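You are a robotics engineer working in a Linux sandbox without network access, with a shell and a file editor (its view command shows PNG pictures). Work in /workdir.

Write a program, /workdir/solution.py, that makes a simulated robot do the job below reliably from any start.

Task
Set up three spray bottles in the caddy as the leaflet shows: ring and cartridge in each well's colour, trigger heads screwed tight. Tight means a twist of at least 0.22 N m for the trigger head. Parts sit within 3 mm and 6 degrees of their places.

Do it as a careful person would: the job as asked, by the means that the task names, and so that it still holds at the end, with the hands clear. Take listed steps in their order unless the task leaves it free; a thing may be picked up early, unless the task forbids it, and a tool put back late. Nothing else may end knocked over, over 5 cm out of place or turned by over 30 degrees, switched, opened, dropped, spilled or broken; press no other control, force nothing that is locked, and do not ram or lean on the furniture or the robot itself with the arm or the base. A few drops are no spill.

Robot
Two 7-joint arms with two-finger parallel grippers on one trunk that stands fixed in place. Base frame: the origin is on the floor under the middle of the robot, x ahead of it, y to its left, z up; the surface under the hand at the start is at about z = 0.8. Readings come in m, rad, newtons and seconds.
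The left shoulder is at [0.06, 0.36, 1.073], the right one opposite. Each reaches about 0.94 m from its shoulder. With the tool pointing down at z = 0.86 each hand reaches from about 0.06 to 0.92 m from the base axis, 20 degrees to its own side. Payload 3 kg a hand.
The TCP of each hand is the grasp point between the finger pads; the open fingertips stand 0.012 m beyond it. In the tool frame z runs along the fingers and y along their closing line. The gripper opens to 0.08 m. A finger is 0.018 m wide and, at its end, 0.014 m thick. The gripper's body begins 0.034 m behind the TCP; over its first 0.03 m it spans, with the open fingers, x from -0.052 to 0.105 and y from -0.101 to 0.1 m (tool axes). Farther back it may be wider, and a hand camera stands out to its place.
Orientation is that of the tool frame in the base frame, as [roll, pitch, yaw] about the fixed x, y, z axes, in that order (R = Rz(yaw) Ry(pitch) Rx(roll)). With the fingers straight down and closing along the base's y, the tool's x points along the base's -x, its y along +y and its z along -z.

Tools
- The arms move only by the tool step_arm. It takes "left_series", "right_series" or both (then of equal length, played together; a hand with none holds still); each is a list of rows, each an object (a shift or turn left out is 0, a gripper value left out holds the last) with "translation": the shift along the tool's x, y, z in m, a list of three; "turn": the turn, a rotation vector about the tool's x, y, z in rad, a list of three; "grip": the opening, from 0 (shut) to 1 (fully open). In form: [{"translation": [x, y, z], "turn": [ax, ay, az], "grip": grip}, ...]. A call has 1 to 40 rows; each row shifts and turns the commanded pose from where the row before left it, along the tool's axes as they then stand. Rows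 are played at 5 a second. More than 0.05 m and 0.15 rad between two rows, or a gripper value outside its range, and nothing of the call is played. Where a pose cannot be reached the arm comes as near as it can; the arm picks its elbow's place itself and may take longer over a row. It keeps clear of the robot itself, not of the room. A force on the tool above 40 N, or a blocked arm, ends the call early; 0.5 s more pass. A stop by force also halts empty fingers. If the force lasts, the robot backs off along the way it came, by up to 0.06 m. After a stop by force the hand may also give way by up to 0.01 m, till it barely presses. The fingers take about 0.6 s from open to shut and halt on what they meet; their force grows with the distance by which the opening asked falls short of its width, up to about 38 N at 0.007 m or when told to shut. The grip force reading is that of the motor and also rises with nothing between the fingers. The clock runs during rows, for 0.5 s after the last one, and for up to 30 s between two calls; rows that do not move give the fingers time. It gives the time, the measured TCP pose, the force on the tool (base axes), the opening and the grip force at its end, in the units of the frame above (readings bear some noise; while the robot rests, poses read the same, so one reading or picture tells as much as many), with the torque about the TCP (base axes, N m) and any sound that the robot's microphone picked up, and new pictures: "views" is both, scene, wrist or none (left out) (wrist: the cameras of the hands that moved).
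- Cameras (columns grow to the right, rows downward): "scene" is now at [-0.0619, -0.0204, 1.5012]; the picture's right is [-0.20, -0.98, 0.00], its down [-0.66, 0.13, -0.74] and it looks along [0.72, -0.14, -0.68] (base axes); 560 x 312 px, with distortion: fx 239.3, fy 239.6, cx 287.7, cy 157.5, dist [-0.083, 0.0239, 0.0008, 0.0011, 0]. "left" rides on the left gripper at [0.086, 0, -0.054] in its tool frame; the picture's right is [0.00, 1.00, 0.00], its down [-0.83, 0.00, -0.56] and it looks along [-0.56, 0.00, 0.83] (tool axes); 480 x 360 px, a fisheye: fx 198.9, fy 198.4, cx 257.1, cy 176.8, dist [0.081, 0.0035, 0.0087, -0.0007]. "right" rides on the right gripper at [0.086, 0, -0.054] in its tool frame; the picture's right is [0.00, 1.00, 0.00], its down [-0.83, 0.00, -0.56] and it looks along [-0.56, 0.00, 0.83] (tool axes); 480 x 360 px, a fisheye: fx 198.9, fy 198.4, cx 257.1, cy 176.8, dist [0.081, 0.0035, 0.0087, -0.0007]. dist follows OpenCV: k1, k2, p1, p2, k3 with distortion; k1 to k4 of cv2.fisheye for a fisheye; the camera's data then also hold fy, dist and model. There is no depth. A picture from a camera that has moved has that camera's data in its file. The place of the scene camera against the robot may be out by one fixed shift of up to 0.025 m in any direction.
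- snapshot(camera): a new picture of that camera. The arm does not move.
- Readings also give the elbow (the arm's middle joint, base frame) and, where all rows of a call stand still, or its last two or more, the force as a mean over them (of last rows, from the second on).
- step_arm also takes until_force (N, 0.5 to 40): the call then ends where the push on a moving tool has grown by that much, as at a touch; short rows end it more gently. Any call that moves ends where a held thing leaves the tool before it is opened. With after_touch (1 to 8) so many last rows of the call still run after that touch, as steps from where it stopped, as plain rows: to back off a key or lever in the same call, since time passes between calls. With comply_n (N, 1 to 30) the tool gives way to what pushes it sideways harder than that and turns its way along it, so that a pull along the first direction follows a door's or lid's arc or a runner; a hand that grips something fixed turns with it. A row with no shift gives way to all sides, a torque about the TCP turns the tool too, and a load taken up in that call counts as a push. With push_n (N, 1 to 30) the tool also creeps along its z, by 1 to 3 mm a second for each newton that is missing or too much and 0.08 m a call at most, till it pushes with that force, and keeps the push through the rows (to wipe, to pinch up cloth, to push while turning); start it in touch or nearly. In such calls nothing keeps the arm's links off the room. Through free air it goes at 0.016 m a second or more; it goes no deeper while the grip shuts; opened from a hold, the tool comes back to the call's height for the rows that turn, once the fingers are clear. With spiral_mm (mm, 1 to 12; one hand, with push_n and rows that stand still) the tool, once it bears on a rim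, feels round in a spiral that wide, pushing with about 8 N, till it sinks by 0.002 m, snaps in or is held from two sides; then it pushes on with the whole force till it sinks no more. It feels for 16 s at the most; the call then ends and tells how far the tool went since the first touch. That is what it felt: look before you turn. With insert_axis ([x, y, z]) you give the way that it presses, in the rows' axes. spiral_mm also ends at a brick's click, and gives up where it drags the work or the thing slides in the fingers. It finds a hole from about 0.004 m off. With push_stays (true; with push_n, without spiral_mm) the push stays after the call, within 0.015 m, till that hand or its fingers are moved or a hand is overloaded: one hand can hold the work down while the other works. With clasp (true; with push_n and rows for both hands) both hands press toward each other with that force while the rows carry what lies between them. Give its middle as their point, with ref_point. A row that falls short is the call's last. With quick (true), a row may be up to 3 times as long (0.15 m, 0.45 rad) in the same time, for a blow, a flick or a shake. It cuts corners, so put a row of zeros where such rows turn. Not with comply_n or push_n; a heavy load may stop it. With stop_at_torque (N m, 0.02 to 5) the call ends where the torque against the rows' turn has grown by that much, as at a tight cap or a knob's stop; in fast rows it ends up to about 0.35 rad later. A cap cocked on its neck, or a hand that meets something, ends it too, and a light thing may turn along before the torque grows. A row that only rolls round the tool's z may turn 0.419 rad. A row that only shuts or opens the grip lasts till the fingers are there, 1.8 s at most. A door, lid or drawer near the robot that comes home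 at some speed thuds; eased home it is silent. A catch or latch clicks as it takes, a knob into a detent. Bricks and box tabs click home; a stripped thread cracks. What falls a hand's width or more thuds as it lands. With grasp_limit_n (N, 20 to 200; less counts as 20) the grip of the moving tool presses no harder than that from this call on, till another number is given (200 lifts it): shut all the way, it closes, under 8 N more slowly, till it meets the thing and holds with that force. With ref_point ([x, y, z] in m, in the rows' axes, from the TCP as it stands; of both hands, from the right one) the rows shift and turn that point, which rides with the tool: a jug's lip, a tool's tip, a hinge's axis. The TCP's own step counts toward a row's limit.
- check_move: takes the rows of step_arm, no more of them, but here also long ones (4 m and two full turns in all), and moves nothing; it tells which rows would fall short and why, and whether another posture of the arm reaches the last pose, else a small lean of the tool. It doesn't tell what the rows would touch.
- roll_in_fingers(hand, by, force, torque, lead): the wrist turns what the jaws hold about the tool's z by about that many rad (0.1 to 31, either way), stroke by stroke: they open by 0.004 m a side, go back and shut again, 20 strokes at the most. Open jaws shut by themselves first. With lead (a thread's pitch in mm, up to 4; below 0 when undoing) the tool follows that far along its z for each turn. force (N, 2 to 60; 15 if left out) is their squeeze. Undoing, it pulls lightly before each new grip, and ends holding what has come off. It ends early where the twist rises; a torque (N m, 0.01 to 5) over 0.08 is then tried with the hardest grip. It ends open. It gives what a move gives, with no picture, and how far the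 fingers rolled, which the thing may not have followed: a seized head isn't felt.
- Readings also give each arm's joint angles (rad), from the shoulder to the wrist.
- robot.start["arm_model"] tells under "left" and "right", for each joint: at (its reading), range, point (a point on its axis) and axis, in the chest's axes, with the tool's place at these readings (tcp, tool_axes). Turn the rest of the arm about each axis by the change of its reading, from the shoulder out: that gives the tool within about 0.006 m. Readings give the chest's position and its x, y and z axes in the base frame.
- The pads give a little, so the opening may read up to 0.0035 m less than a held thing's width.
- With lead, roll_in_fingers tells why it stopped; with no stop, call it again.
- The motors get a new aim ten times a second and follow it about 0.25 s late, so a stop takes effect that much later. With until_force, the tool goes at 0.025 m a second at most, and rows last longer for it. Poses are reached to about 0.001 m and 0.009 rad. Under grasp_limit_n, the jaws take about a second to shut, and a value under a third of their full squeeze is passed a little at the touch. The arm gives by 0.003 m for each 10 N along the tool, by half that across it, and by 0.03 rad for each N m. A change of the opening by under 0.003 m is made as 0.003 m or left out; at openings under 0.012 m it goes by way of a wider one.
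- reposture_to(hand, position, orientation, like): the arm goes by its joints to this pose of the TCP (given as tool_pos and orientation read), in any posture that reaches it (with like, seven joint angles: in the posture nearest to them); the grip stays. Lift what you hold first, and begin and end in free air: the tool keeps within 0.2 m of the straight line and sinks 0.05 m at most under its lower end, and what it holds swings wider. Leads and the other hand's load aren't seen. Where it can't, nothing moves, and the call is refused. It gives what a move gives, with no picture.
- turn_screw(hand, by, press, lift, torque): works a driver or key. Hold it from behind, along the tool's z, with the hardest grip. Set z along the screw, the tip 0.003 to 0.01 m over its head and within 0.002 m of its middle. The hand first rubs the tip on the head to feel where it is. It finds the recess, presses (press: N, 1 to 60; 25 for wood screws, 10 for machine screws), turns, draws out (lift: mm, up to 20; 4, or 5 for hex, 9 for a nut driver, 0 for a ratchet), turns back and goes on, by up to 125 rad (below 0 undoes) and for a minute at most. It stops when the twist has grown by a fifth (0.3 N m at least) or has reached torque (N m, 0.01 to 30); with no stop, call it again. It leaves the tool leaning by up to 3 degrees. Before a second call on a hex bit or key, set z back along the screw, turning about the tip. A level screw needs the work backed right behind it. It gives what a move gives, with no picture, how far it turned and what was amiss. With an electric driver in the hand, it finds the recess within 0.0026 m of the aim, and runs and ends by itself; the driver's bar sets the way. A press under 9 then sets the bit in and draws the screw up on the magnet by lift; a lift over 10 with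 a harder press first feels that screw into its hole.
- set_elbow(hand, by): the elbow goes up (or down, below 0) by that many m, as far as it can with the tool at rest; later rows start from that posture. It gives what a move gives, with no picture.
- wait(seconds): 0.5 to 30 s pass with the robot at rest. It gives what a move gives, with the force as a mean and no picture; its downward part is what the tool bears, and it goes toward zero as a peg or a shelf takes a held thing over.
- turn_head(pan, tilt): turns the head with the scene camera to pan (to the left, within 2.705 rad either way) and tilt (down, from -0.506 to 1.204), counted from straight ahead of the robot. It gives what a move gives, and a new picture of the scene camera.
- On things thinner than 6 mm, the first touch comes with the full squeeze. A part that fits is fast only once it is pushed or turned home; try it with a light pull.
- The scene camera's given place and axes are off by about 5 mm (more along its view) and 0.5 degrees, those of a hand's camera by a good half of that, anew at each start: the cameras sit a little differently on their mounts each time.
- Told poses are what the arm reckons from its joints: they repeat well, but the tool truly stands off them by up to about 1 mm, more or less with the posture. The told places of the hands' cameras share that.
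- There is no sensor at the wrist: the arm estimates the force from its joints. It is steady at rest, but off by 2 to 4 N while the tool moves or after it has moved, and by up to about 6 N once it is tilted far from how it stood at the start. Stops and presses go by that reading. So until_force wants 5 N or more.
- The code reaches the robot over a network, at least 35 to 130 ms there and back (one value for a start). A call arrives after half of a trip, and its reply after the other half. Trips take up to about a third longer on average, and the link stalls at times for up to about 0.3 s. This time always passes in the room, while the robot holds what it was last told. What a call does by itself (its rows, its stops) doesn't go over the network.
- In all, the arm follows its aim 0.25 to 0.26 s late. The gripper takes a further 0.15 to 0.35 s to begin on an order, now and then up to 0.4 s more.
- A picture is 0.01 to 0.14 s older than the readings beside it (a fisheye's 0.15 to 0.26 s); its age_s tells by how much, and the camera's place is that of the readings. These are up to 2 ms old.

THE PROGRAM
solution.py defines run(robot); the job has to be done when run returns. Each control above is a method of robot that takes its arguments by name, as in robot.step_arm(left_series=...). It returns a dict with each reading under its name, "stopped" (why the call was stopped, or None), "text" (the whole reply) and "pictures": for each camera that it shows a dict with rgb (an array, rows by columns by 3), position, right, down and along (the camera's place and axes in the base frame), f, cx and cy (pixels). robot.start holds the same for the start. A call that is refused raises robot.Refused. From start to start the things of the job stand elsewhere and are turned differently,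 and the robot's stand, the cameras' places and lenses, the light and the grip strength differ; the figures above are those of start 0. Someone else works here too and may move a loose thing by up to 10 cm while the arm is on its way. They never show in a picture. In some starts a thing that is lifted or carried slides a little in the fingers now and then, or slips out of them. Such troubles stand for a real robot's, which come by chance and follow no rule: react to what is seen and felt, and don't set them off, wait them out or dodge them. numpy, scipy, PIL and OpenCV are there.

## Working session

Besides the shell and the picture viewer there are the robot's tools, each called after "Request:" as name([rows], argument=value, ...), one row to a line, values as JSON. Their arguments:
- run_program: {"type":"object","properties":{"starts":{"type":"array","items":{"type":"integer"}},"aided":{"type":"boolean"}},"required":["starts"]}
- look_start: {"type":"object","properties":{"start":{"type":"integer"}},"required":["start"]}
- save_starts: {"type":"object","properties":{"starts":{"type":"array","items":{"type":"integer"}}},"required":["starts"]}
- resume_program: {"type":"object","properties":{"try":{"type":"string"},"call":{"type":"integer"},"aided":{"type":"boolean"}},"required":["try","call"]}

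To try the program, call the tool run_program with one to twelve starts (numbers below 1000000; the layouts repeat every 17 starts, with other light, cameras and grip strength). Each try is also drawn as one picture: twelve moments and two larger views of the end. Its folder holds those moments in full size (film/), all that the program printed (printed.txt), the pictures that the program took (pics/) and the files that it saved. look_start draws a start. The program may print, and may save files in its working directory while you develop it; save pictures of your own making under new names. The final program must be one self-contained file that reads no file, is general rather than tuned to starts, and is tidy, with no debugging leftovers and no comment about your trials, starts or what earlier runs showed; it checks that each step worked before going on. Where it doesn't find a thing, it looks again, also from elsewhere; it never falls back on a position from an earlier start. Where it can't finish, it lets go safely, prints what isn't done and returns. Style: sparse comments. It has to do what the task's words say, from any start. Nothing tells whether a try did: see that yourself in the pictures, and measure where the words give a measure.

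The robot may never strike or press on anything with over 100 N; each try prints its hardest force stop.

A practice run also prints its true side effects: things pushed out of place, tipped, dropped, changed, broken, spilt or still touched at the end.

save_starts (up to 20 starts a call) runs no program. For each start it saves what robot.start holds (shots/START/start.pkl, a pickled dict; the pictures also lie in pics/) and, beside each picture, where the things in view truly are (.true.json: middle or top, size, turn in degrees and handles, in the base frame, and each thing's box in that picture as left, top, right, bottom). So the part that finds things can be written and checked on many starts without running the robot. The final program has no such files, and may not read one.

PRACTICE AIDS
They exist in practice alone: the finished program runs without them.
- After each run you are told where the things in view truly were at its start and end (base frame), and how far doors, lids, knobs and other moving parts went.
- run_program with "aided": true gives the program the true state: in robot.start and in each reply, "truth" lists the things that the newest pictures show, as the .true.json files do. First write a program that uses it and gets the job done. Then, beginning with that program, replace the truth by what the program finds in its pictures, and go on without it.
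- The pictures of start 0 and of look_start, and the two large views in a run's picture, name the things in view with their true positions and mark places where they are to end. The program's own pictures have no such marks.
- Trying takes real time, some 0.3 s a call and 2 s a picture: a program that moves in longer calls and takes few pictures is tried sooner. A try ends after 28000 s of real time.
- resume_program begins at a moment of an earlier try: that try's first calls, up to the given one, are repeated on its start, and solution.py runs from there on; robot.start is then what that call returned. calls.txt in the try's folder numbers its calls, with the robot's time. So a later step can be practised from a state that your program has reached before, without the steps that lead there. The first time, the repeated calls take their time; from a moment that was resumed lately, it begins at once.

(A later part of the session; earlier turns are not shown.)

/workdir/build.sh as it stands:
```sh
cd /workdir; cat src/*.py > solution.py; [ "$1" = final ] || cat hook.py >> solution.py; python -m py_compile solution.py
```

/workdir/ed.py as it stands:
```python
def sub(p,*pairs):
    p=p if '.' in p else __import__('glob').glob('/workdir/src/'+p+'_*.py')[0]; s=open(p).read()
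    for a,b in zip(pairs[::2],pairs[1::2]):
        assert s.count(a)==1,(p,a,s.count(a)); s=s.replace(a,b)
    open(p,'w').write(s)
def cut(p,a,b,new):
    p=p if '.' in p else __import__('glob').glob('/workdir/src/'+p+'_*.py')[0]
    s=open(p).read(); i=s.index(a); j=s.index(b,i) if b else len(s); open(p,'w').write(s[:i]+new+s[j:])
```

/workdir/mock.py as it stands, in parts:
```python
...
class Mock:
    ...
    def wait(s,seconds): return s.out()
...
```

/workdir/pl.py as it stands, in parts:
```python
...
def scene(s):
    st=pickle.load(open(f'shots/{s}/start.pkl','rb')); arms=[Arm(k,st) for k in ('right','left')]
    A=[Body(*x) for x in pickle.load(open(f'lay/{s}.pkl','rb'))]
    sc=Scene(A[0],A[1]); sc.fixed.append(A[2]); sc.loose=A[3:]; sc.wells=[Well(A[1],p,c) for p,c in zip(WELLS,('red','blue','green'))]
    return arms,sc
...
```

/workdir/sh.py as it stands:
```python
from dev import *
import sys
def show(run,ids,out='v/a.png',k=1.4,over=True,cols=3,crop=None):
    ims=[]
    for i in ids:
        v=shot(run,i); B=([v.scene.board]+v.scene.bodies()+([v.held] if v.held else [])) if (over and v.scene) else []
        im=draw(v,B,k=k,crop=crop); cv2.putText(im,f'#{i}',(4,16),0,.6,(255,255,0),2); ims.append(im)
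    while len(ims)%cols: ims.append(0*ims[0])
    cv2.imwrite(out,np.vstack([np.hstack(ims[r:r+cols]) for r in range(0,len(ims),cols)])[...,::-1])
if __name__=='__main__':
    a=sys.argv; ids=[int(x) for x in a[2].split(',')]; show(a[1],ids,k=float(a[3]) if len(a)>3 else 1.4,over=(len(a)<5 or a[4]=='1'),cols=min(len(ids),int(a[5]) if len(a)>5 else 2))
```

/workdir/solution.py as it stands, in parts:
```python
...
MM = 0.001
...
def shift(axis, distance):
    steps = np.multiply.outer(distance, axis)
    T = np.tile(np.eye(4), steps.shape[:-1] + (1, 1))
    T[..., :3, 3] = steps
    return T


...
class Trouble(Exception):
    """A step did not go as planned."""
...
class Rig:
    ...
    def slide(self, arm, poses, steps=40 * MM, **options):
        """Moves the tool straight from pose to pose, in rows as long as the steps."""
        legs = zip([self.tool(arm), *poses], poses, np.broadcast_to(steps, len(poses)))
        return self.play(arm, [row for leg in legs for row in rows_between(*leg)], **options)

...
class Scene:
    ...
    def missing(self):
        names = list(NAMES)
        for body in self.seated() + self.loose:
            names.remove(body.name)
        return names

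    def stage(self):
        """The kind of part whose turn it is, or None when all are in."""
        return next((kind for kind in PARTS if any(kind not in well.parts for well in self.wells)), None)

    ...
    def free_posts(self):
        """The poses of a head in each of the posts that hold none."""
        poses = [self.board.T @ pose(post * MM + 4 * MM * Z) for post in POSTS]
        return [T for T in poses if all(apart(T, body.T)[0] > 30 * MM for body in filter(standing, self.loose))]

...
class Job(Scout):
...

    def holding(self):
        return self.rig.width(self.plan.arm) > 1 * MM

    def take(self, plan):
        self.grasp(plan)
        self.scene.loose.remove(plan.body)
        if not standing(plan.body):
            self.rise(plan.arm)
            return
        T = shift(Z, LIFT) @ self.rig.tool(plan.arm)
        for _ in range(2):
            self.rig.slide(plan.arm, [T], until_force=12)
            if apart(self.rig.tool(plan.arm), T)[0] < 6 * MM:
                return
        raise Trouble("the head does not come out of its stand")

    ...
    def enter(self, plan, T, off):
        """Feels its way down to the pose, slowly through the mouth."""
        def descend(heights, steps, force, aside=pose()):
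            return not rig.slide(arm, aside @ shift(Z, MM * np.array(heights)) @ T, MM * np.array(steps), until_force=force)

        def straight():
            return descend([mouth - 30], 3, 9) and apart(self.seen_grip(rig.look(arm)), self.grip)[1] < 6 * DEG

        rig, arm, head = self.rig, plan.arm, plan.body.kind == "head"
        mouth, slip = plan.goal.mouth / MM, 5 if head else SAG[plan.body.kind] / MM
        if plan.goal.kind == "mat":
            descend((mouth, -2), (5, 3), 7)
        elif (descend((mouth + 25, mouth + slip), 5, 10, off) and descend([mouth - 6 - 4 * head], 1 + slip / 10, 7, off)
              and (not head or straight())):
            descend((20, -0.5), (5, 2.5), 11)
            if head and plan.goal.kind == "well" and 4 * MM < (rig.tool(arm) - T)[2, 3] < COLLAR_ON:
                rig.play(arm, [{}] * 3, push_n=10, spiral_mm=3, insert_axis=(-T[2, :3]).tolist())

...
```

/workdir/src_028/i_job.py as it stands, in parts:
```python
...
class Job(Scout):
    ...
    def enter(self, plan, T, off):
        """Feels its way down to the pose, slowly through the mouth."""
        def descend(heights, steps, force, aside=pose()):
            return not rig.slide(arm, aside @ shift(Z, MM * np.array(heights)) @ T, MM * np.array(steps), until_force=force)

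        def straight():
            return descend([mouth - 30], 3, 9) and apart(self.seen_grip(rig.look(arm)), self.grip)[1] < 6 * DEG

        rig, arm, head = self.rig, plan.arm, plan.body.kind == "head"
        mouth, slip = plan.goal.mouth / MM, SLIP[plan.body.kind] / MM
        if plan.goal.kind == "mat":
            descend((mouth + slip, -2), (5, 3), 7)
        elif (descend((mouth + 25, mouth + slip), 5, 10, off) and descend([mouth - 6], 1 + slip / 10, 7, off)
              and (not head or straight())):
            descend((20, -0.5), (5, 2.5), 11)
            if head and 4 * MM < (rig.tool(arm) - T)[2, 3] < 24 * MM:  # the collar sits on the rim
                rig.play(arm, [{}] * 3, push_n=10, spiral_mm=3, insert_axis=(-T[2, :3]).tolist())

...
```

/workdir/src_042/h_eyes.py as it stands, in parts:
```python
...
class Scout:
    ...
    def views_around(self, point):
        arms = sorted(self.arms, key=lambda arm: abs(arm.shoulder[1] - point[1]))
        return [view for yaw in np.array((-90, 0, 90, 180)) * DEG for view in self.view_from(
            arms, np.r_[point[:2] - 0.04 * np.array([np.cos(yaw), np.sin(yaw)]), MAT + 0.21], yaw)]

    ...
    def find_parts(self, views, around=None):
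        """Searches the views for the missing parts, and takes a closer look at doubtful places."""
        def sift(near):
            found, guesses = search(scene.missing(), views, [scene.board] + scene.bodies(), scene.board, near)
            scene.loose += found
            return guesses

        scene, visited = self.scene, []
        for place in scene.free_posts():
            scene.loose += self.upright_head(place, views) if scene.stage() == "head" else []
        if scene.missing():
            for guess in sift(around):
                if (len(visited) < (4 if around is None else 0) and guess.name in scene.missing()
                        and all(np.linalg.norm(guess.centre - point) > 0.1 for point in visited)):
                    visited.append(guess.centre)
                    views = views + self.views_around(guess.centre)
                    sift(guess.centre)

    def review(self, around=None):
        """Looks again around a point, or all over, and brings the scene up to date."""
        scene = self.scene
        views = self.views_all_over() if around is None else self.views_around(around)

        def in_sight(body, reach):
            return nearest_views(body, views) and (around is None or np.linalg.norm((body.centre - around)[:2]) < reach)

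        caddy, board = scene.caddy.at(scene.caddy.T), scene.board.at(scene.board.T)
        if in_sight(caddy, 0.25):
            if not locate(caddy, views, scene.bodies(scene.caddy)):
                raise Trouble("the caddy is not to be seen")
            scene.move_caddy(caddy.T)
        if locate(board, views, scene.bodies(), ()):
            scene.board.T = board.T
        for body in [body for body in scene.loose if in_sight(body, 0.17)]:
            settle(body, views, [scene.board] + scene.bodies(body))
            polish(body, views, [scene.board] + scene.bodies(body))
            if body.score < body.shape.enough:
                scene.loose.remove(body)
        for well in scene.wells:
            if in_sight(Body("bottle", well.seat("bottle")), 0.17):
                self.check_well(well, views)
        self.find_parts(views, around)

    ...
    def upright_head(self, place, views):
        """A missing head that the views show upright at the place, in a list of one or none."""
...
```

```bash
cd /workdir; sed -n '/^def head_pieces\|^POSTS\|^WELLS/,$p' src/a_geom.py | head -110; grep -h "enter left" runs/042_*/log.txt runs/037_*/log.txt | awk '$7 ~ /w34/ {print $6}' | tr '\n' ' '
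```

```text
POSTS = [np.array([115, y, 0]) for y in (-120, 0, 120)]
WELLS = [np.array([0, y, 39.2]) for y in (100, 0, -100)]
SHAPES = {
    "bottle": Shape([
        Piece(np.vstack([rounded(24.7, 9.3, 0), rounded(24.7, 9.3, 83.4), rounded(23.6, 8.2, 84.5)]), "glass", clear=True),
        Piece(lathe((18, 85.1), (18, 85.6)), "white"),
        Piece(lathe((13.4, 85.1), (13.8, 115.2)), "white", holes=[lathe((11.4, 115.2))])], 4),
    "head": Shape([
        Piece(lathe((1.9, 0), (1.9, 93.3), sides=12), "white"),
        Piece(lathe((17.8, 93.3), (17.8, 111.5)), "white"),
        Piece(lathe((11.6, 111.5), (11.6, 133)), "white"),
        Piece(slab(9.1, (-24.5, 139.6), (-23, 143.6), (-15.4, 151.3), (-8.1, 152.3), (37.2, 154.6), (37.4, 137.7),
                   (12.6, 130.5), (-14.1, 130.7)), "white"),
        Piece(block((37, 50.6), (-6.1, 6.1), (140.2, 152.2)), "grey"),
        Piece(slab(4.7, (23.9, 137.8), (35.4, 137.8), (49, 106), (44.2, 104.6)), "grey")], 4),
    "caddy": Shape([Piece(block((-36, 36), (-144.9, 144.9), (0, 39.2)), "white", creases=True,
                          holes=[square(26, *well) for well in WELLS])], 7),
    "board": Shape([Piece(block((-157.5, 157.5), (-387.4, 387.4), (-0.5, 0)), "dark")]
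                   + [piece for post in POSTS for piece in post_pieces(post)], 14),
    "leaflet": Shape([Piece(slab(208, (-96, 2), (51, 2), (55, 267)), "grey", creases=True),
                      Piece(block((-96, 98), (-208, 208), (0, 2)), "grey")], 12),
    "post": Shape(post_pieces(np.zeros(3))[1:], 2),
    "tube": Shape([Piece(lathe((1.9, 0), (1.9, 93.3)), "grey")], 2),
    "pads": pads_shape(),
}
SHAPES["held head"] = Shape([Piece(lathe((17.8, 93.3), (17.8, 111.5), sides=48), "grey", creases=True)]
                            + SHAPES["head"].pieces[2:], 4)
SHAPES["tube"].only(SHAPES["tube"].point[:, 2] < 30 * MM)
SHAPES["board"].skin = MM * np.vstack([lathe(*((14, z) for z in np.linspace(4, 114, 15)), (7, 114), sides=14) + post
                                       for post in POSTS])
for _colour in COLOURS:
    SHAPES[_colour + " ring"] = ring_shape(_colour)
    SHAPES[_colour + " cartridge"] = cartridge_shape(_colour)


class Body:
    def __init__(self, name, T):
        self.name, self.T, self.shape = name, T, SHAPES[name]
        self.kind = name.split()[-1]
        self.views, self.score, self.moves, self.failed = [], 0.0, 0, []

    @property
    def centre(self):
        return carry(self.T, self.shape.centre)

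    @property
    def skin(self):
        return carry(self.T, self.shape.skin)

    def at(self, T):
        return Body(self.name, T)

    def hides(self, eye, points):
        back = inv(self.T)
        return self.shape.hides(carry(back, eye), carry(back, points))
-0.2 14.9 15.1 0.3 0.3 1.8 15.2 -0.9 3.9 0.6 0.0 0.1 -0.8 0.5 -1.9 -0.4 0.7 -0.2 1.1 0.9 -0.5 -0.2 10.7 -0.4 -1.5 -0.5 -0.3 14.8 -1.2 -0.1 -0.9 0.4 -0.2 0.3 -0.6 -0.9 14.8 -0.1 0.2 107.8 0.5 0.5 0.7 
```

```bash
cd /workdir; python sh.py 042_start140 63,64,65,66 1.3 0 2
```

```text
(no output)
```

View /workdir/v/a.png

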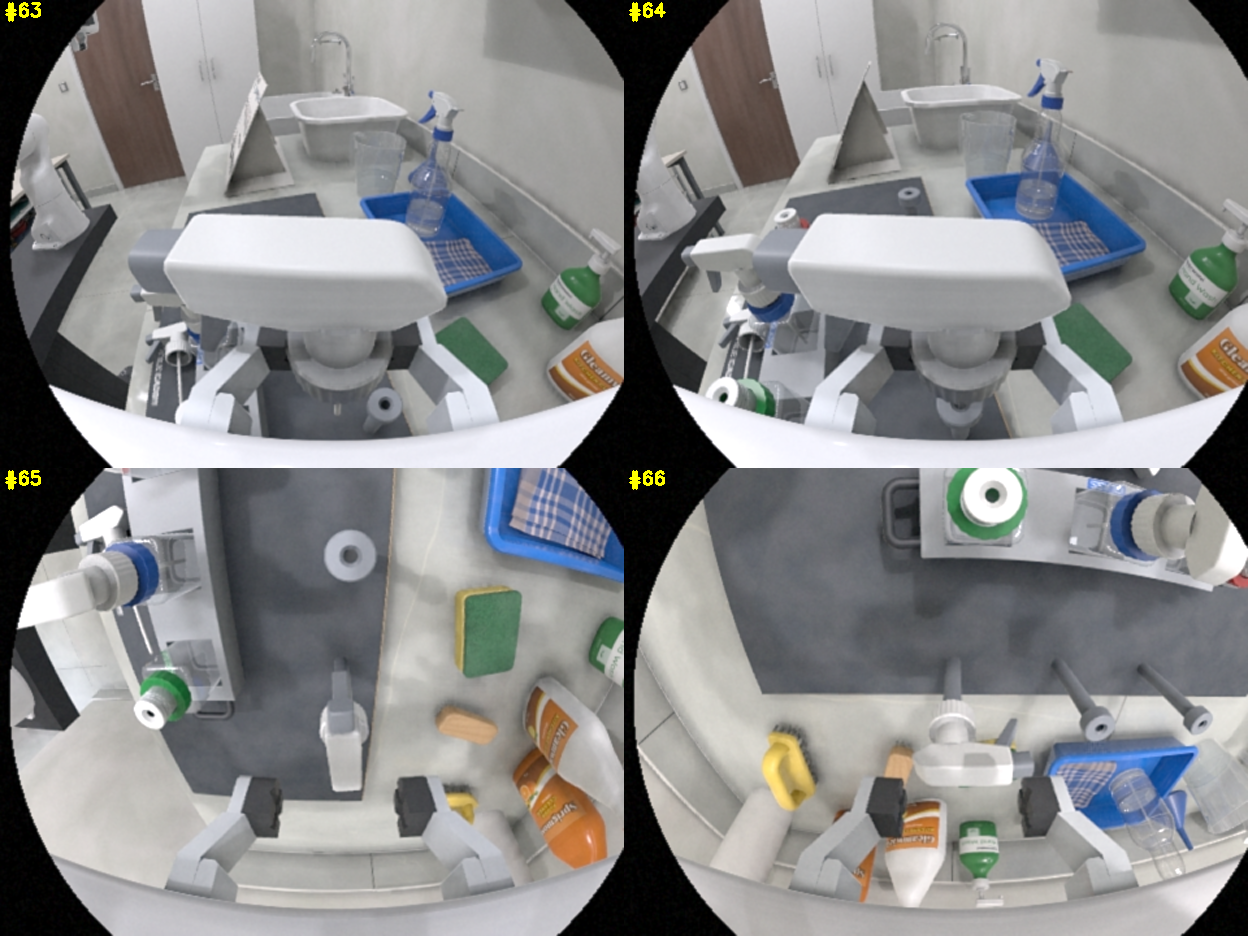

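```bash
cd /workdir; cat src/f_rig.py; grep -n -A6 "def post_pieces" src/a_geom.py; grep -h "spiral" runs/042_*/log.txt runs/037_*/log.txt | cut -c1-330 | head -5; grep -n "PLAN head" runs/042_start141/log.txt | cut -c1-120
```

```text
# ---------------------------------------------------------------- the robot

class Trouble(Exception):
    """A step did not go as planned."""


def rows_between(begin, end, step, angle=0.12):
    way, spin = end[:3, 3] - begin[:3, 3], rotvec(begin[:3, :3].T @ end[:3, :3])
    n = int(max(np.linalg.norm(way) / step, np.linalg.norm(spin) / angle)) + 1
    axes = [begin[:3, :3] @ Rotation.from_rotvec(spin * k / n).as_matrix() for k in range(n)]
    return [{"translation": (way @ R / n).tolist(), "turn": (spin / n).tolist()} for R in axes]


def apart(a, b):
    """Distance and angle between two poses."""
    return np.linalg.norm(a[:3, 3] - b[:3, 3]), np.linalg.norm(rotvec(a[:3, :3].T @ b[:3, :3]))


def within(a, b, distance, angle):
    return bool(np.all(np.array(apart(a, b)) < (distance, angle)))


class Rig:
    """The robot's controls and its latest readings."""
    SPAN = 80 * MM

    def __init__(self, robot):
        self.robot, self.now = robot, robot.start
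        self.arms = [Arm(side, robot.start) for side in ("right", "left")]
        self.seats = {arm: inv(self.tool(arm)) @ camera_pose(robot.start["pictures"][arm.side]) for arm in self.arms}

    def read(self, arm, name):
        return np.array(self.now[f"{arm.side}_{name}"])

    def tool(self, arm):
        return pose(self.read(arm, "tool_pos"), Rotation.from_euler("xyz", self.read(arm, "orientation")).as_matrix())

    def joints(self, arm):
        return self.read(arm, "joint angles")

    def width(self, arm):
        return float(self.read(arm, "gripper_width"))

    def play(self, arm, rows, **options):
        """Plays the rows; tells why they were stopped, if they were."""
        for k in range(0, len(rows), 40):
            self.now = self.robot.step_arm(**{arm.side + "_series": rows[k:k + 40]}, **options)
            if self.now["stopped"]:
                return self.now["stopped"]
        return None

    def slide(self, arm, poses, steps=40 * MM, **options):
        """Moves the tool straight from pose to pose, in rows as long as the steps."""
        legs = zip([self.tool(arm), *poses], poses, np.broadcast_to(steps, len(poses)))
        return self.play(arm, [row for leg in legs for row in rows_between(*leg)], **options)

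    def grip(self, arm, opening):
        if abs(self.width(arm) - opening) > 2 * MM:
            self.play(arm, [{"grip": float(opening / self.SPAN)}])

    def shut(self, arm):
        """Shuts the fingers, again if a jolt has halted them."""
        if all(self.play(arm, [{"grip": 0.0}]) for _ in range(3)):
            raise Trouble(f"the {arm.side} fingers cannot shut")

    def swing(self, arm, q, T=None):
        """Goes straight through joint space to the posture, whose exact pose may be given."""
        begin = self.joints(arm)
        goal, length = arm.forward(q[None])[0][0] if T is None else T, abs(q - begin).max()
        if length < 1.8 and self.reposture(arm, q, goal):
            stopped = self.now["stopped"]
        elif length < 0.4:
            stopped = self.slide(arm, [*arm.forward(np.linspace(begin, q, 5)[1:-1])[0], goal], until_force=15)
            stopped = stopped or not within(self.tool(arm), goal, 8 * MM, 3 * DEG) and "it falls short"
        else:
            self.swing(arm, (begin + q) / 2)
            return self.swing(arm, q, T)
        if stopped:
            raise Trouble(f"the {arm.side} arm did not get there ({stopped})")

    def reposture(self, arm, q, T):
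        try:
            self.now = self.robot.reposture_to(hand=arm.side, position=T[:3, 3].tolist(), like=q.tolist(),
                                               orientation=Rotation.from_matrix(T[:3, :3]).as_euler("xyz").tolist())
        except self.robot.Refused:
            return False
        return True

    def look(self, arm):
        self.now = self.robot.wait(seconds=0.5)
        picture = self.robot.snapshot(camera=arm.side)["pictures"][arm.side]
        return View(picture, self.tool(arm), self.width(arm), self.seats[arm], arm.mount)
214:def post_pieces(foot):
215-    return [Piece(lathe((7.9, 0), (7.9, 101), sides=16) + foot, "grey"),
216-            Piece(lathe((13.9, 101), (13.9, 113), sides=16) + foot, "grey", creases=True,
217-                  holes=[lathe((3.8, 113), sides=12) + foot])]
218-
219-
220-def pads_shape():
7:[62 131s c41] PLAN head [76 28 25] -> mat [  23 -265   39] right cost 15 rough False w36 o45 z102 tilt 7/6
68:[251 485s c54] PLAN head [ -44 -303   24] -> post [ 115 -120    4] right cost 4 rough False w36 o45 z103 tilt 16/85
77:[272 531s c57] PLAN head [ 102 -114   81] -> well [-34  -1  18] right cost 1 rough False w21 o44 z149 tilt 0/0
97:[308 618s c59] PLAN head [-108  105   25] -> post [ 115 -120    4] right cost 8 rough False w36 o45 z103 tilt 24/85
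113:[344 688s c66] PLAN head [ 100 -122   83] -> well [ -36 -100   18] right cost 3 rough False w21 o44 z149 tilt 0/0
133:[377 774s c76] PLAN head [-131 -152   25] -> mat [  63 -308   39] right cost 8 rough True w4 o18 z77 tilt 15/16
137:[396 813s c85] PLAN head [-137 -152   24] -> mat [-108 -232   39] right cost 8 rough True w4 o14 z76 tilt 7/7
143:[416 859s c86] PLAN head [ -30 -249   24] -> post [ 114 -121    4] right cost 4 rough False w36 o45 z103 tilt 16/85
151:[442 911s c89] PLAN head [ 100 -115   81] -> well [-32 101  18] right cost 3 rough False w21 o44 z149 tilt 0/0
```

```bash
cd /workdir; cat src/c_search.py; cat ex/steps.py
```

```text
# ---------------------------------------------------------------- finding things

CELL, LEVEL = 2.5 * MM, 4 * MM
LYING = {"bottle": 90, "cartridge": 86, "head": 101}


class Mosaic:
    """The views laid over each other on level planes: five tones and the doubled edge angle."""

    def __init__(self, views, low, high):
        self.views, self.low, self.levels = views, np.asarray(low[:2]), {}
        self.size = 4 * np.ceil((np.asarray(high[:2]) - self.low) / CELL / 4).astype(int)

    def level(self, k):
        if k not in self.levels:
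            i, j = np.mgrid[1.5:self.size[0]:4, 1.5:self.size[1]:4]
            points = np.dstack([self.low[0] + CELL * i, self.low[1] + CELL * j, np.full(i.shape, k * LEVEL)])
            total, weights = 0.0, 1.0
            for view in self.views:
                near = np.linalg.norm(points - view.T[:3, 3], axis=2, keepdims=True) ** -4
                fine = cv2.resize(np.dstack([view.project(points), near]).astype(np.float32), None, fx=4, fy=4)
                uv = fine[..., :2]
                weight = fine[..., 2] * cv2.erode(sample(view.valid, uv), None)
                rgb = sample(view.rgb, uv)
                gx, gy = (cv2.Sobel(rgb, -1, *order, scale=0.125) for order in ((0, 1), (1, 0)))
                xx, yy, xy = (cv2.transform(product, np.ones((1, 3))) for product in (gx * gx, gy * gy, gx * gy))
                edge = np.dstack([xx - yy, 2 * xy]) / (xx + yy + np.float32(2 * view.grain) ** 2)[..., None]
                total = total + weight[..., None] * np.dstack([sample(view.tones, uv), edge])
                weights = weights + weight
            mean = cv2.GaussianBlur(total / weights[..., None], (0, 0), 0.8)
            self.levels[k] = np.ascontiguousarray(np.moveaxis(mean, 2, 0))
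        return self.levels[k]

    def gather(self, points, channel, weights):
        """The weighted sum of a channel over the points, moved from the origin to each cell."""
        cells, index = np.unique(np.round(points / (CELL, CELL, LEVEL)).astype(int), axis=0, return_inverse=True)
        total = np.zeros(self.size, np.float32)
        nx, ny = self.size
        for (i, j, k), weight in zip(cells, np.bincount(index.ravel(), weights).astype(np.float32)):
            total[max(-i, 0):nx - max(i, 0), max(-j, 0):ny - max(j, 0)] += (
                weight * self.level(k)[channel, max(i, 0):nx + min(i, 0), max(j, 0):ny + min(j, 0)])
        return total

    def mean(self, points, channel):
        points = points[::len(points) // 30 + 1]
        return self.gather(points, channel, np.ones(len(points)) / len(points)) if len(points) else 0.0

    def match(self, body):
        shape, R = body.shape, body.T[:3, :3]
        bulk = np.linalg.norm(shape.point - shape.middle, axis=1) < (65 * MM if body.kind == "head" else 1)
        seen, rim = shape.outline(carry(inv(body.T), body.centre + Z))
        seen, rim = seen[bulk[seen]], rim[bulk[seen]]
        run = shape.tangent[seen] @ R.T
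        across = unit(np.cross(run, Z))
        across *= np.sign(np.sum(across * (shape.out[seen] @ R.T), 1))[:, None]
        points, angle = carry(body.T, shape.point[seen]), 2 * heading(across)
        flat = np.linalg.norm(run[:, :2], axis=1)
        flat /= flat.sum()
        score = self.gather(points, 5, flat * np.cos(angle)) + self.gather(points, 6, flat * np.sin(angle))
        inside = carry(body.T, shape.point - 2 * MM * shape.out)
        for channel in sorted(set(shape.channel) - {-1}, reverse=True) if shape.opaque else ():
            own = self.mean(inside[bulk & (shape.channel == channel)], channel)
            score += own - self.mean((points + 5 * MM * across)[rim & (shape.channel[seen] == channel)], channel)
            if channel < len(COLOURS):
                score *= np.minimum(4 * own, 1)
        return score

    def peaks(self, name, poses, count, allowed=None):
        """The best matches of the named thing, lying in one of the poses."""
        scores = np.array([self.match(Body(name, T)) for T in poses])
        attitudes = np.array([np.r_[T[:3, 2], T[2, :3]] for T in poses])
        places = self.low + CELL * np.dstack(np.indices(self.size))
        if allowed is not None:
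            scores[:, ~allowed(places)] = -np.inf
        found = []
        for _ in range(count):
            k, i, j = np.unravel_index(scores.argmax(), scores.shape)
            found.append(Body(name, pose(np.r_[places[i, j], 0]) @ poses[k]))
            alike = np.linalg.norm(attitudes - attitudes[k], axis=1) < 0.6
            scores[alike, max(i - 8, 0):i + 9, max(j - 8, 0):j + 9] = -np.inf
        return found


def resting(name, tipped, floor, yaws):
    """Poses of a thing with its middle over the origin and its lowest point on the floor (degrees)."""
    shape, poses = SHAPES[name], []
    for side in (-90, 90) if name == "head" else (0,):
        attitude = turn(Y, tipped * DEG) @ turn(Z, side * DEG)
        x, y, _ = carry(attitude, shape.middle)
        T = pose((-x, -y, floor - carry(attitude, shape.corners)[:, 2].min())) @ attitude
        poses += [turn(Z, yaw * DEG) @ T for yaw in yaws]
    return poses


def rests(name, usual):
    """Groups of poses in which a part usually lies, or else may lie."""
    def tipped(angle, floor, step):
        return resting(name, angle, floor, range(0, 360, step))

    kind = name.split()[-1]
    if usual:
        return [tipped(LYING["head"], MAT, 12) if kind == "head" else
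                resting(name, 0, MAT, range(0, 90, 15) if kind == "bottle" else [0])]
    if kind == "ring":
        return [tipped(0, COUNTER, 360) + tipped(28, COUNTER, 45)]
    if kind == "cartridge":
        return [tipped(86, COUNTER, 20) + tipped(86, MAT, 20), tipped(180, MAT, 360) + tipped(0, COUNTER, 360)]
    if kind == "bottle":
        return [tipped(20, COUNTER, 30), tipped(90, COUNTER, 12), tipped(90, MAT, 12)]
    return [tipped(101, MAT, 12), tipped(89, COUNTER, 12) + tipped(101, COUNTER, 12), tipped(114, COUNTER, 12)]


def nearest_views(body, views, count=5):
    def worth(view):
        uv = view.project(carry(body.T, body.shape.point[::7]))
        return sample(view.valid, uv[:, None]).mean() / np.linalg.norm(body.centre - view.T[:3, 3]) ** 2

    return sorted((view for view in views if worth(view) > 1), key=worth, reverse=True)[:count]


def overlap(a, b):
    if np.linalg.norm(a.centre - b.centre) > a.shape.radius + b.shape.radius:
        return False
    points = carry(inv(b.T) @ a.T, np.array([piece.centre for piece in a.shape.pieces] + [a.shape.middle]))
    return any((piece.depth(points) > 0).any() for piece in b.shape.pieces)


def settle(body, views, others, reaches=COARSE):
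    """Fits a loose part freely, and then flat on the mat if the pictures allow that."""
    body.views = nearest_views(body, views)
    fit([body], body.views, FREE, reaches, others)
    body.score = support(body, body.views, others)
    if body.kind != "head" and lean(body.T) < 14 * DEG and abs(body.T[2, 3] - MAT) < 6 * MM:
        flat = body.at(pose(np.r_[body.centre[:2], MAT]) @ turn(Z, heading(body.T[:3, 0])))
        fit([flat], body.views, FLAT, FINE, others)
        score = support(flat, body.views, others)
        if score > body.score - 0.05:
            body.T, body.score = flat.T, score


def polish(body, views, others):
    """Fits a part that does not stand flat again from turned poses, and keeps the best."""
    def attempt(poses):
        for other in map(body.at, poses):
            settle(other, views, others)
            if other.score > body.score + 0.01:
                body.T, body.score, body.views = other.T, other.score, other.views

    if body.kind == "head":
        attempt(body.T @ turn(Z, DEG * np.array([180, 150, 210])))
    if lean(body.T) > 1 * DEG:
        about, angle = pose(carry(body.T, body.shape.middle)), (10 if body.kind == "head" else 22) * DEG
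        attempt([about @ turn(axis, angle) @ inv(about) @ body.T for axis in np.vstack([np.eye(3), -np.eye(3)])])


def search(names, views, known, board, around=None):
    """Finds as many of the named parts as it can; also gives the best of the rejected guesses."""
    def allowed(places):
        local = (places - board.T[:2, 3]) @ board.T[:2, :2]
        free = (abs(local[..., 0]) < 0.215) & (abs(local[..., 1]) < 0.56)
        for body in known + found:
            if body.kind in PARTS:
                free &= np.linalg.norm(places - carry(body.T, body.shape.middle)[:2], axis=2) > 22 * MM
        return free

    def fits_in(body):
        return body.name in missing and not any(
            overlap(body, other) or other.kind in PARTS and overlap(other, body) for other in known + found)

    middle, span = (board.T[:3, 3], (0.27, 0.6, 0)) if around is None else (around, (0.2, 0.2, 0))
    mosaic = Mosaic(views, middle - span, middle + span)
    missing, found, candidates = list(names), [], []
    for usual in (True, False):
        for name in sorted(set(missing)):
            for poses in rests(name, usual):
                for body in mosaic.peaks(name, poses, missing.count(name) + (2 if usual else 4), allowed):
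                    if fits_in(body):
                        settle(body, views, known + found)
                        candidates.append(body)
        candidates.sort(key=lambda body: -body.score)
        for body in candidates:
            if body.score > body.shape.enough + 0.12 * usual and fits_in(body):
                polish(body, views, known + found)
                found.append(body)
                missing.remove(body.name)
    return found, [body for body in candidates if fits_in(body)]


def locate(body, views, others=(), yaws=range(-40, 41, 4), anew=False):
    """Fits the caddy or the board, searching around its pose if it is not there. Tells if it was found."""
    def guesses():
        if not anew:
            yield body.at(body.T)
        if yaws:
            poses = [pose(MAT * Z, body.T[:3, :3]) @ turn(Z, yaw * DEG) for yaw in yaws]
            span = 0.22 + body.shape.radius
            yield from Mosaic(views, body.T[:3, 3] - span, body.T[:3, 3] + span).peaks(body.name, poses, 4)

    for guess in guesses():
        fit([guess], views, FLAT, COARSE, others)
        if support(guess, views, others) > body.shape.enough and in_view(guess, views, others) > 0.3:
            body.T = guess.T
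            return True
    return False


def locate_leaflet(board, views):
    guesses = [Body("leaflet", board.T @ pose((x, y, COUNTER - MAT)) @ turn(Z, yaw * DEG))
               for x in (-0.04, 0, 0.04) for y in (0.62, 0.65, 0.68) for yaw in (-12, -4, 4, 12)]
    for guess in guesses:
        fit([guess], views, 3 * FLAT, (20, 14, 9, 6, 4))
        guess.score = support(guess, views)
    return max(guesses, key=lambda guess: guess.score)


def read_labels(caddy, views):
    """Turns the caddy's frame so that the labels lie at its -x, and gives the colour of each well."""
    patch, readings = block((-33, -31, -29), range(-14, 15, 2), [0]), []
    for T in (caddy.T, caddy.T @ turn(Z, np.pi)):
        tints = np.zeros((len(WELLS), len(COLOURS)))
        for view, (k, well) in itertools.product(views, enumerate(WELLS)):
            uv = view.project(carry(T, (patch + well) * MM))[:, None]
            tints[k] += (sample(view.tones[..., :3], uv)[:, 0] * sample(view.valid, uv)).mean(0) / len(views)
        readings += [(tints[range(3), order].min(), T, order) for order in itertools.permutations(range(3))]
    tint, caddy.T, order = max(readings, key=lambda reading: reading[0])
    return [COLOURS[k] for k in order] if tint > 0.02 else None
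_step = Job.step; N=[0]
def step(self, doubt):
    N[0]+=1
    if N[0]>STEPS: raise SystemExit
    _step(self, doubt)
Job.step = step
def run(robot, run=run):
    try: run(robot)
    except SystemExit: pass
```

```bash
cd /workdir; python - <<'E'
from ed import *
sub('i','''if head and plan.goal.kind == "well" and 4 * MM <''','''if head and 4 * MM <''')
sub('i','''    def holding(self):
        return''','''    def holding(self):
        if self.rig.now["stopped"]:
            self.rig.pause(1.0)
        return''')
sub('i','''            self.rig.slide(plan.arm, [T], until_force=12)
            if apart''','''            self.rig.slide(plan.arm, [T], until_force=12)
            if not self.holding():
                raise Trouble("the head slipped back into its stand")
            if apart''')
sub('f','''    def look(self, arm):
        self.now = self.robot.wait(seconds=0.5)
''','''    def pause(self, seconds):
        self.now = self.robot.wait(seconds=seconds)

    def look(self, arm):
        self.pause(0.5)
''')
cut('h','        scene, visited = self.scene, []\n','    def review(','''        scene, visited = self.scene, []
        guesses = sift(around) if scene.missing() else []
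        for place in scene.free_posts() if scene.stage() == "head" else ():
            scene.loose += self.upright_head(place, views)
        for guess in guesses if around is None else ():
            if (len(visited) < 4 and guess.name in scene.missing()
                    and all(np.linalg.norm(guess.centre - point) > 0.1 for point in visited)):
                visited.append(guess.centre)
                views = views + self.views_around(guess.centre)
                sift(guess.centre)

''')
E
sed -n '/def find_parts/,/def review/p' src/h_eyes.py
echo "042_start141 308" > resume.txt; sh build.sh; (echo STEPS=3; cat ex/steps.py) >> solution.py; grep -c . runs/042_start141/calls.txt; grep -c refused runs/042_start141/log.txt; sed -n '305,310p' runs/042_start141/calls.txt | cut -c1-150
```

```text
    def find_parts(self, views, around=None):
        """Searches the views for the missing parts, and takes a closer look at doubtful places."""
        def sift(near):
            found, guesses = search(scene.missing(), views, [scene.board] + scene.bodies(), scene.board, near)
            scene.loose += found
            return guesses

        scene, visited = self.scene, []
        guesses = sift(around) if scene.missing() else []
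        for place in scene.free_posts() if scene.stage() == "head" else ():
            scene.loose += self.upright_head(place, views)
        for guess in guesses if around is None else ():
            if (len(visited) < 4 and guess.name in scene.missing()
                    and all(np.linalg.norm(guess.centre - point) > 0.1 for point in visited)):
                visited.append(guess.centre)
                views = views + self.views_around(guess.centre)
                sift(guess.centre)

    def review(self, around=None):
480
0
305 613.1 s step_arm
306 616.5 s step_arm
307 617.6 s wait
308 617.6 s snapshot
309 620.1 s reposture_to
310 621.7 s reposture_to
```

```bash
cd /workdir; cat >> solution.py <<'E'
_enter = Job.enter
def enter(self, plan, T, off):
    _enter(self, plan, shift(X, 1.6*MM*(plan.goal.kind=="post")) @ T, off)
Job.enter = enter
E
```

```text
(no output)
```

Request:
resume_program(try="042_start141", call=308, aided=true)

```text
start 141: the program ran to its end; ended at 693 s after 34 calls; force stops 0; side effects: caddy head1 is still touched; picture: runs/043_start141/film.png
truly, at the start (base frame, m): square bottle middle [0.681, 0.097, 0.87], turned 34.0 degrees; red code ring middle [0.773, -0.289, 0.818], turned -5.0 degrees; red refill cartridge middle [0.682, -0.619, 0.836], turned -98.0 degrees; square bottle middle [0.765, 0.043, 0.87], turned -95.0 degrees; blue code ring middle [0.504, -0.496, 0.816], turned -62.0 degrees; blue refill cartridge middle [0.66, -0.566, 0.836], turned 176.0 degrees; square bottle middle [0.541, 0.096, 0.87], turned 149.0 degrees; green code ring middle [0.52, -0.62, 0.815], turned 118.0 degrees; green refill cartridge middle [0.55, -0.243, 0.836], turned -68.0 degrees; trigger head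 middle [0.746, -0.202, 0.836], turned -141.0 degrees; trigger head middle [0.562, -0.125, 0.836], turned -136.0 degrees; trigger head middle [0.535, -0.384, 0.836], turned 66.0 degrees; bottle caddy middle [0.635, -0.23, 0.833], turned -90.0 degrees; bottle caddy leaflet middle [0.674, 0.423, 0.933], turned -94.0 degrees; bottle caddy board middle [0.67, -0.23, 0.863], turned -90.0 degrees
truly, at the end (base frame, m): square bottle middle [0.635, -0.23, 0.874], turned -5.0 degrees; red code ring middle [0.636, -0.128, 0.908], turned -24.0 degrees; red refill cartridge middle [0.635, -0.128, 0.911], turned -110.0 degrees; square bottle middle [0.636, -0.129, 0.874], turned -91.0 degrees; blue code ring middle [0.635, -0.23, 0.908], turned -79.0 degrees; blue refill cartridge middle [0.635, -0.229, 0.911], turned 112.0 degrees; square bottle middle [0.635, -0.33, 0.874], turned -179.0 degrees; green code ring middle [0.635, -0.33, 0.908], turned -54.0 degrees; green refill cartridge middle [0.636, -0.33, 0.911], turned -69.0 degrees; trigger head middle [0.622, -0.229, 0.904], turned -92.0 degrees; trigger head middle [0.774, -0.344, 1.021], turned -119.0 degrees; trigger head middle [0.535, -0.384, 0.836], turned 66.0 degrees; sponge middle [0.94, -0.31, 0.816]; bottle caddy middle [0.635, -0.23, 0.833], turned -90.0 degrees; bottle caddy board middle [0.67, -0.23, 0.863], turned -90.0 degrees; nail brush middle [0.95, -0.44, 0.817], turned -20.0 degrees
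truly, parts that move: blue trigger turns from 0 (shut) to 30 (open) degrees: -0 at the start, -0 to -0 on the way, -0 at the end; top drawer slides from 0 (shut) to 475 (open) mm: 0 at the start, 0 to 0 on the way, 0 at the end; right double base unit door turns from 0 (shut) to 108 (open) degrees: 0 at the start, 0 to 0 on the way, 0 at the end; left double base unit door turns from 0 (shut) to 108 (open) degrees: 0 at the start, 0 to 0 on the way, 0 at the end; kitchen cleaner trigger turns from 0 (shut) to 20 (open) degrees: -0 at the start, -0 to -0 on the way, -0 at the end
```

```bash
cd /workdir; cut -c1-420 runs/043_start141/log.txt
```

```text
[308 618s c1] PLAN head [-108  105   25] -> post [ 115 -120    4] right cost 8 rough False w36 o45 z103 tilt 24/85
[312 623s c1]   track head #0 s0.82 d[ 0.7 -0.2] -0.1 err[ 0.1 -0.2  1. ] tilt 102/101 yaw -136.0
[320 644s c3]   grip #1 w34.6 s0.72 tube 0.92 [-0.2  1.  -0.3] [-0.  -0.1 -0.6] err[-0.1 -0.4  0.6] tilt 1/1 yaw -119.0
[320 644s c3]   track post #1 s0.72 d[ 0.5 -0.2] -0.0 
[325 655s c4]   grip #2 w34.6 s0.78  [0.3 0.  1.2] [ 0.   0.7 -0. ] err[ 0.7 -0.3  1. ] tilt 1/0 yaw -119.0
[326 655s c4]   stop: step_arm stopped in row 18 (right hand): F; the
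[326 660s c4]   slide off [-0.1 -0.5 17. ] [-0.1 -0.  -0.2] [-2.6  0.7  4.2]
[327 660s c4]   spiral clock: 664.4 left_tool_pos: [0.2999, 0.4497, 1.2498] left_orientation: [3.14, 0.001, 3.136] left_wrist_force: [-0.4, 0.7, -0.9] left_mean force: [-0.45, 0.39, -0.86] left_torque: [-0.05, -0.13, -0.21] left_gripper_width: 0.0662 left_grip_force: 0.0 left_joint angles: [-0.173, -0.935, -0.101, 2.375, 
[327 660s c4]   stop: step_arm stopped in row 3 (right hand): it sank and bears again, or is held from two sides; the com
[327 664s c4]   enter left -6.0 w34.6 err[-0.1 -0.4  0.6] tilt 1/1 yaw -119.0
[331 670s c4]   track head #3 s0.46 d[-0.4  2.2] 1.3 err[ 0.9  2.7 -0.9] tilt 0/0 yaw -119.0
[331 670s c4] PLAN head [ 104 -111   81] -> well [ -34 -101   18] right cost 3 rough False w21 o44 z149 tilt 0/0
[339 682s c4]   track head #4 s0.68 d[-0.7 -3.1] -0.1 err[ 0.2 -0.4 -0.9] tilt 0/0 yaw -119.0
```

```bash
cd /workdir; sed -n '1,228p' src/a_geom.py
```

```text
"""Sets up three spray bottles in the caddy: bottles, rings, cartridges, then trigger heads."""
import copy
import itertools
import warnings

import cv2
import numpy as np
from scipy.spatial import ConvexHull, cKDTree
from scipy.spatial.transform import Rotation

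warnings.filterwarnings("ignore", "Gimbal lock")

MM = 0.001
DEG = np.pi / 180
X, Y, Z = np.eye(3)
COUNTER = 0.800
MAT = COUNTER + 12 * MM
COLOURS = ("red", "green", "blue")
PARTS = ("bottle", "ring", "cartridge", "head")
CHANNEL = {"red": 0, "green": 1, "blue": 2, "white": 3, "dark": 4}


# ---------------------------------------------------------------- poses

def pose(p=(0, 0, 0), R=np.eye(3)):
    T = np.eye(4)
    T[:3, :3], T[:3, 3] = R, p
    return T


def turn(axis, angle):
    """A turn about the axis, or a stack of them for a row of angles."""
    T = np.tile(np.eye(4), np.shape(angle) + (1, 1))
    T[..., :3, :3] = Rotation.from_rotvec(np.multiply.outer(angle, axis)).as_matrix()
    return T


def shift(axis, distance):
    steps = np.multiply.outer(distance, axis)
    T = np.tile(np.eye(4), steps.shape[:-1] + (1, 1))
    T[..., :3, 3] = steps
    return T


def twist(d):
    return pose(d[:3], Rotation.from_rotvec(d[3:]).as_matrix())


def inv(T):
    return np.linalg.inv(T)


def carry(T, points):
    return points @ T[..., :3, :3].swapaxes(-1, -2) + (T[:3, 3] if T.ndim == 2 else T[:, None, :3, 3])


def unit(v):
    return v / np.maximum(np.linalg.norm(v, axis=-1, keepdims=True), 1e-12)


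def rotvec(R):
    return Rotation.from_matrix(R).as_rotvec()


def heading(v):
    return np.arctan2(v[..., 1], v[..., 0])


def wrap(angle, period=2 * np.pi):
    return (angle + period / 2) % period - period / 2


def lean(T):
    return np.arccos(np.clip(T[..., 2, 2], -1, 1))


DOWN = turn(Y, np.pi)


# ---------------------------------------------------------------- shapes (given in mm)

def lathe(*profile, sides=24):
    a = np.arange(sides) * 2 * np.pi / sides
    return np.vstack([np.c_[r * np.cos(a), r * np.sin(a), np.full(sides, z)] for r, z in profile])


def block(x, y, z):
    return np.array(list(itertools.product(x, y, z)), float)


def slab(half, *outline):
    return np.array([(x, y, z) for x, z in outline for y in (-half, half)], float)


def rounded(half, r, z):
    a = (np.arange(16) - np.arange(16) // 4) * np.pi / 6
    corner = np.repeat([(1, 1), (-1, 1), (-1, -1), (1, -1)], 4, axis=0) * (half - r)
    return np.c_[corner + r * np.c_[np.cos(a), np.sin(a)], np.full(16, z)]


def square(half, x, y, z):
    return np.array([(x + a * half, y + b * half, z) for a, b in ((1, 1), (-1, 1), (-1, -1), (1, -1))])


def along(a, b, step):
    n = max(1, int(round(np.linalg.norm(b - a) / step)))
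    return a + (b - a) * ((np.arange(n) + 0.5) / n)[:, None]


class Piece:
    """A convex solid of one tone. Holes are outlines on its top face, darker than the face."""

    def __init__(self, points, tone, holes=(), creases=False, clear=False):
        self.hull = ConvexHull(points * MM)
        self.corners = self.hull.points[self.hull.vertices]
        self.planes = np.unique(np.round(self.hull.equations, 7), axis=0)
        self.centre = self.corners.mean(0)
        self.radius = np.linalg.norm(self.corners - self.centre, axis=1).max()
        self.tone, self.holes, self.creases, self.clear = tone, holes, creases, clear

    def edges(self, step):
        """Rows of point, tangent, the two face normals, the way out of the tone, crease flag."""
        hull = self.hull
        for i, near in enumerate(hull.neighbors):
            for k, j in enumerate(near):
                n1, n2 = hull.equations[i, :3], hull.equations[j, :3]
                if i < j and n1 @ n2 < 0.9999:
                    a, b = hull.points[np.delete(hull.simplices[i], k)]
                    for p in along(a, b, step):
                        yield np.r_[p, unit(b - a), n1, n2, unit(n1 + n2), self.creases and n1 @ n2 < 0.6]
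        for hole in self.holes:
            for a, b in zip(hole * MM, np.roll(hole, -1, 0) * MM):
                for p in along(a, b, step):
                    yield np.r_[p, unit(b - a), Z, -Z, np.cross(Z, unit(b - a)), 2]

    def skin(self, step):
        points = []
        for a, b, c in self.hull.points[self.hull.simplices]:
            n = int(max(np.linalg.norm(u - v) for u, v in ((a, b), (b, c), (c, a))) / step * 1.5) + 1
            i, j = np.triu_indices(n + 1)
            points.append(a + np.outer(i, b - a) / n + np.outer(j - i, c - a) / n)
        points = np.vstack([self.corners] + points)
        return points[np.unique(np.floor(points / step), axis=0, return_index=True)[1]]

    def depth(self, points):
        return -(points @ self.planes[:, :3].T + self.planes[:, 3]).max(-1)

    def hides(self, eye, points, near=1.2 * MM):
        """Whether the lines from the points to the eye pass through the solid."""
        height = points @ self.planes[:, :3].T + self.planes[:, 3]
        slope = unit(eye - points) @ self.planes[:, :3].T
        with np.errstate(divide="ignore", invalid="ignore"):
            t = -(height + 0.1 * MM) / slope
        enter = np.where(slope < 0, t, -np.inf).max(1)
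        leave = np.where(slope >= 0, t, np.inf).min(1)
        return (leave > enter) & (leave > near) & (enter < np.linalg.norm(eye - points, axis=1))


class Shape:
    def __init__(self, pieces, step):
        self.pieces = pieces
        rows = []
        for piece in pieces:
            own = np.array([np.r_[row, CHANNEL.get(piece.tone, -1)] for row in piece.edges(step * MM)])
            for other in pieces:
                if other is not piece and other.tone == piece.tone:
                    own = own[other.depth(own[:, :3]) < -0.3 * MM]
            rows.append(own)
        rows = np.vstack(rows)
        self.point, self.tangent, self.face1, self.face2, self.out = rows[:, :15].reshape(-1, 5, 3).swapaxes(0, 1)
        self.mark, self.channel = rows[:, 15].astype(int), rows[:, 16].astype(int)
        self.corners = np.vstack([piece.corners for piece in pieces])
        self.centre = (self.corners.min(0) + self.corners.max(0)) / 2
        self.radius = np.linalg.norm(self.corners - self.centre, axis=1).max()
        self.middle = np.average([p.centre for p in pieces], 0, [p.hull.volume for p in pieces])
        self.opaque = not any(piece.clear for piece in pieces)
        self.enough = 0.5 if self.opaque else 0.38
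        self.skin = np.vstack([piece.skin(max(4, min(step, 8)) * MM) for piece in pieces if piece.radius < 0.3])

    def only(self, chosen):
        """Keeps the chosen edge samples."""
        for name in ("point", "tangent", "face1", "face2", "out", "mark", "channel"):
            setattr(self, name, getattr(self, name)[chosen])
        return self

    def hides(self, eye, points):
        hidden = np.zeros(len(points), bool)
        ray = unit(eye - points)
        for piece in self.pieces:
            close = np.linalg.norm(np.cross(piece.centre - points, ray), axis=1) < piece.radius
            if close.any() and not piece.clear:
                hidden[close] |= piece.hides(eye, points[close])
        return hidden

    def outline(self, eye):
        """The edge samples seen from the eye, and which of them border the tone."""
        one, other = (np.sum((eye - self.point) * face, 1) > 0 for face in (self.face1, self.face2))
        rim = np.where(self.mark == 2, one, one != other)
        seen = np.flatnonzero(rim | (one & other & (self.mark == 1)))
        seen = seen[~self.hides(eye, self.point[seen] + np.outer(self.mark[seen] == 2, 1.5 * MM * Z))]
        return seen, rim[seen]


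def ring_shape(colour):
    wall = lathe((14.7, 0), (21.7, 0), (14.7, 12.4), (21.7, 12)).reshape(4, 24, 3)
    return Shape([Piece(wall[:, [k - 2, k - 1, k]].reshape(-1, 3), colour, creases=True) for k in range(0, 24, 2)], 3.5)


def cartridge_shape(colour):
    return Shape([Piece(lathe((8.9, 0), (10.6, 1), (10.6, 46.8)), colour),
                  Piece(lathe((13.6, 46.8), (13.6, 48.6)), "white", holes=[lathe((3, 47.2), sides=12)])], 3)


def post_pieces(foot):
    return [Piece(lathe((7.9, 0), (7.9, 101), sides=16) + foot, "grey"),
            Piece(lathe((13.9, 101), (13.9, 113), sides=16) + foot, "grey", creases=True,
                  holes=[lathe((3.8, 113), sides=12) + foot])]


def pads_shape():
    """The outer edges of the open fingers' dark pads, in the tool frame."""
    shape = Shape([Piece(block((-9.4, 9.7), (41 * side, 48.8 * side), (-5.1, 8.7)), "dark") for side in (-1, 1)], 1.5)
    return shape.only(abs(shape.point[:, 1]) > 42 * MM)


POSTS = [np.array([115, y, 0]) for y in (-120, 0, 120)]
WELLS = [np.array([0, y, 39.2]) for y in (100, 0, -100)]
SHAPES = {
```

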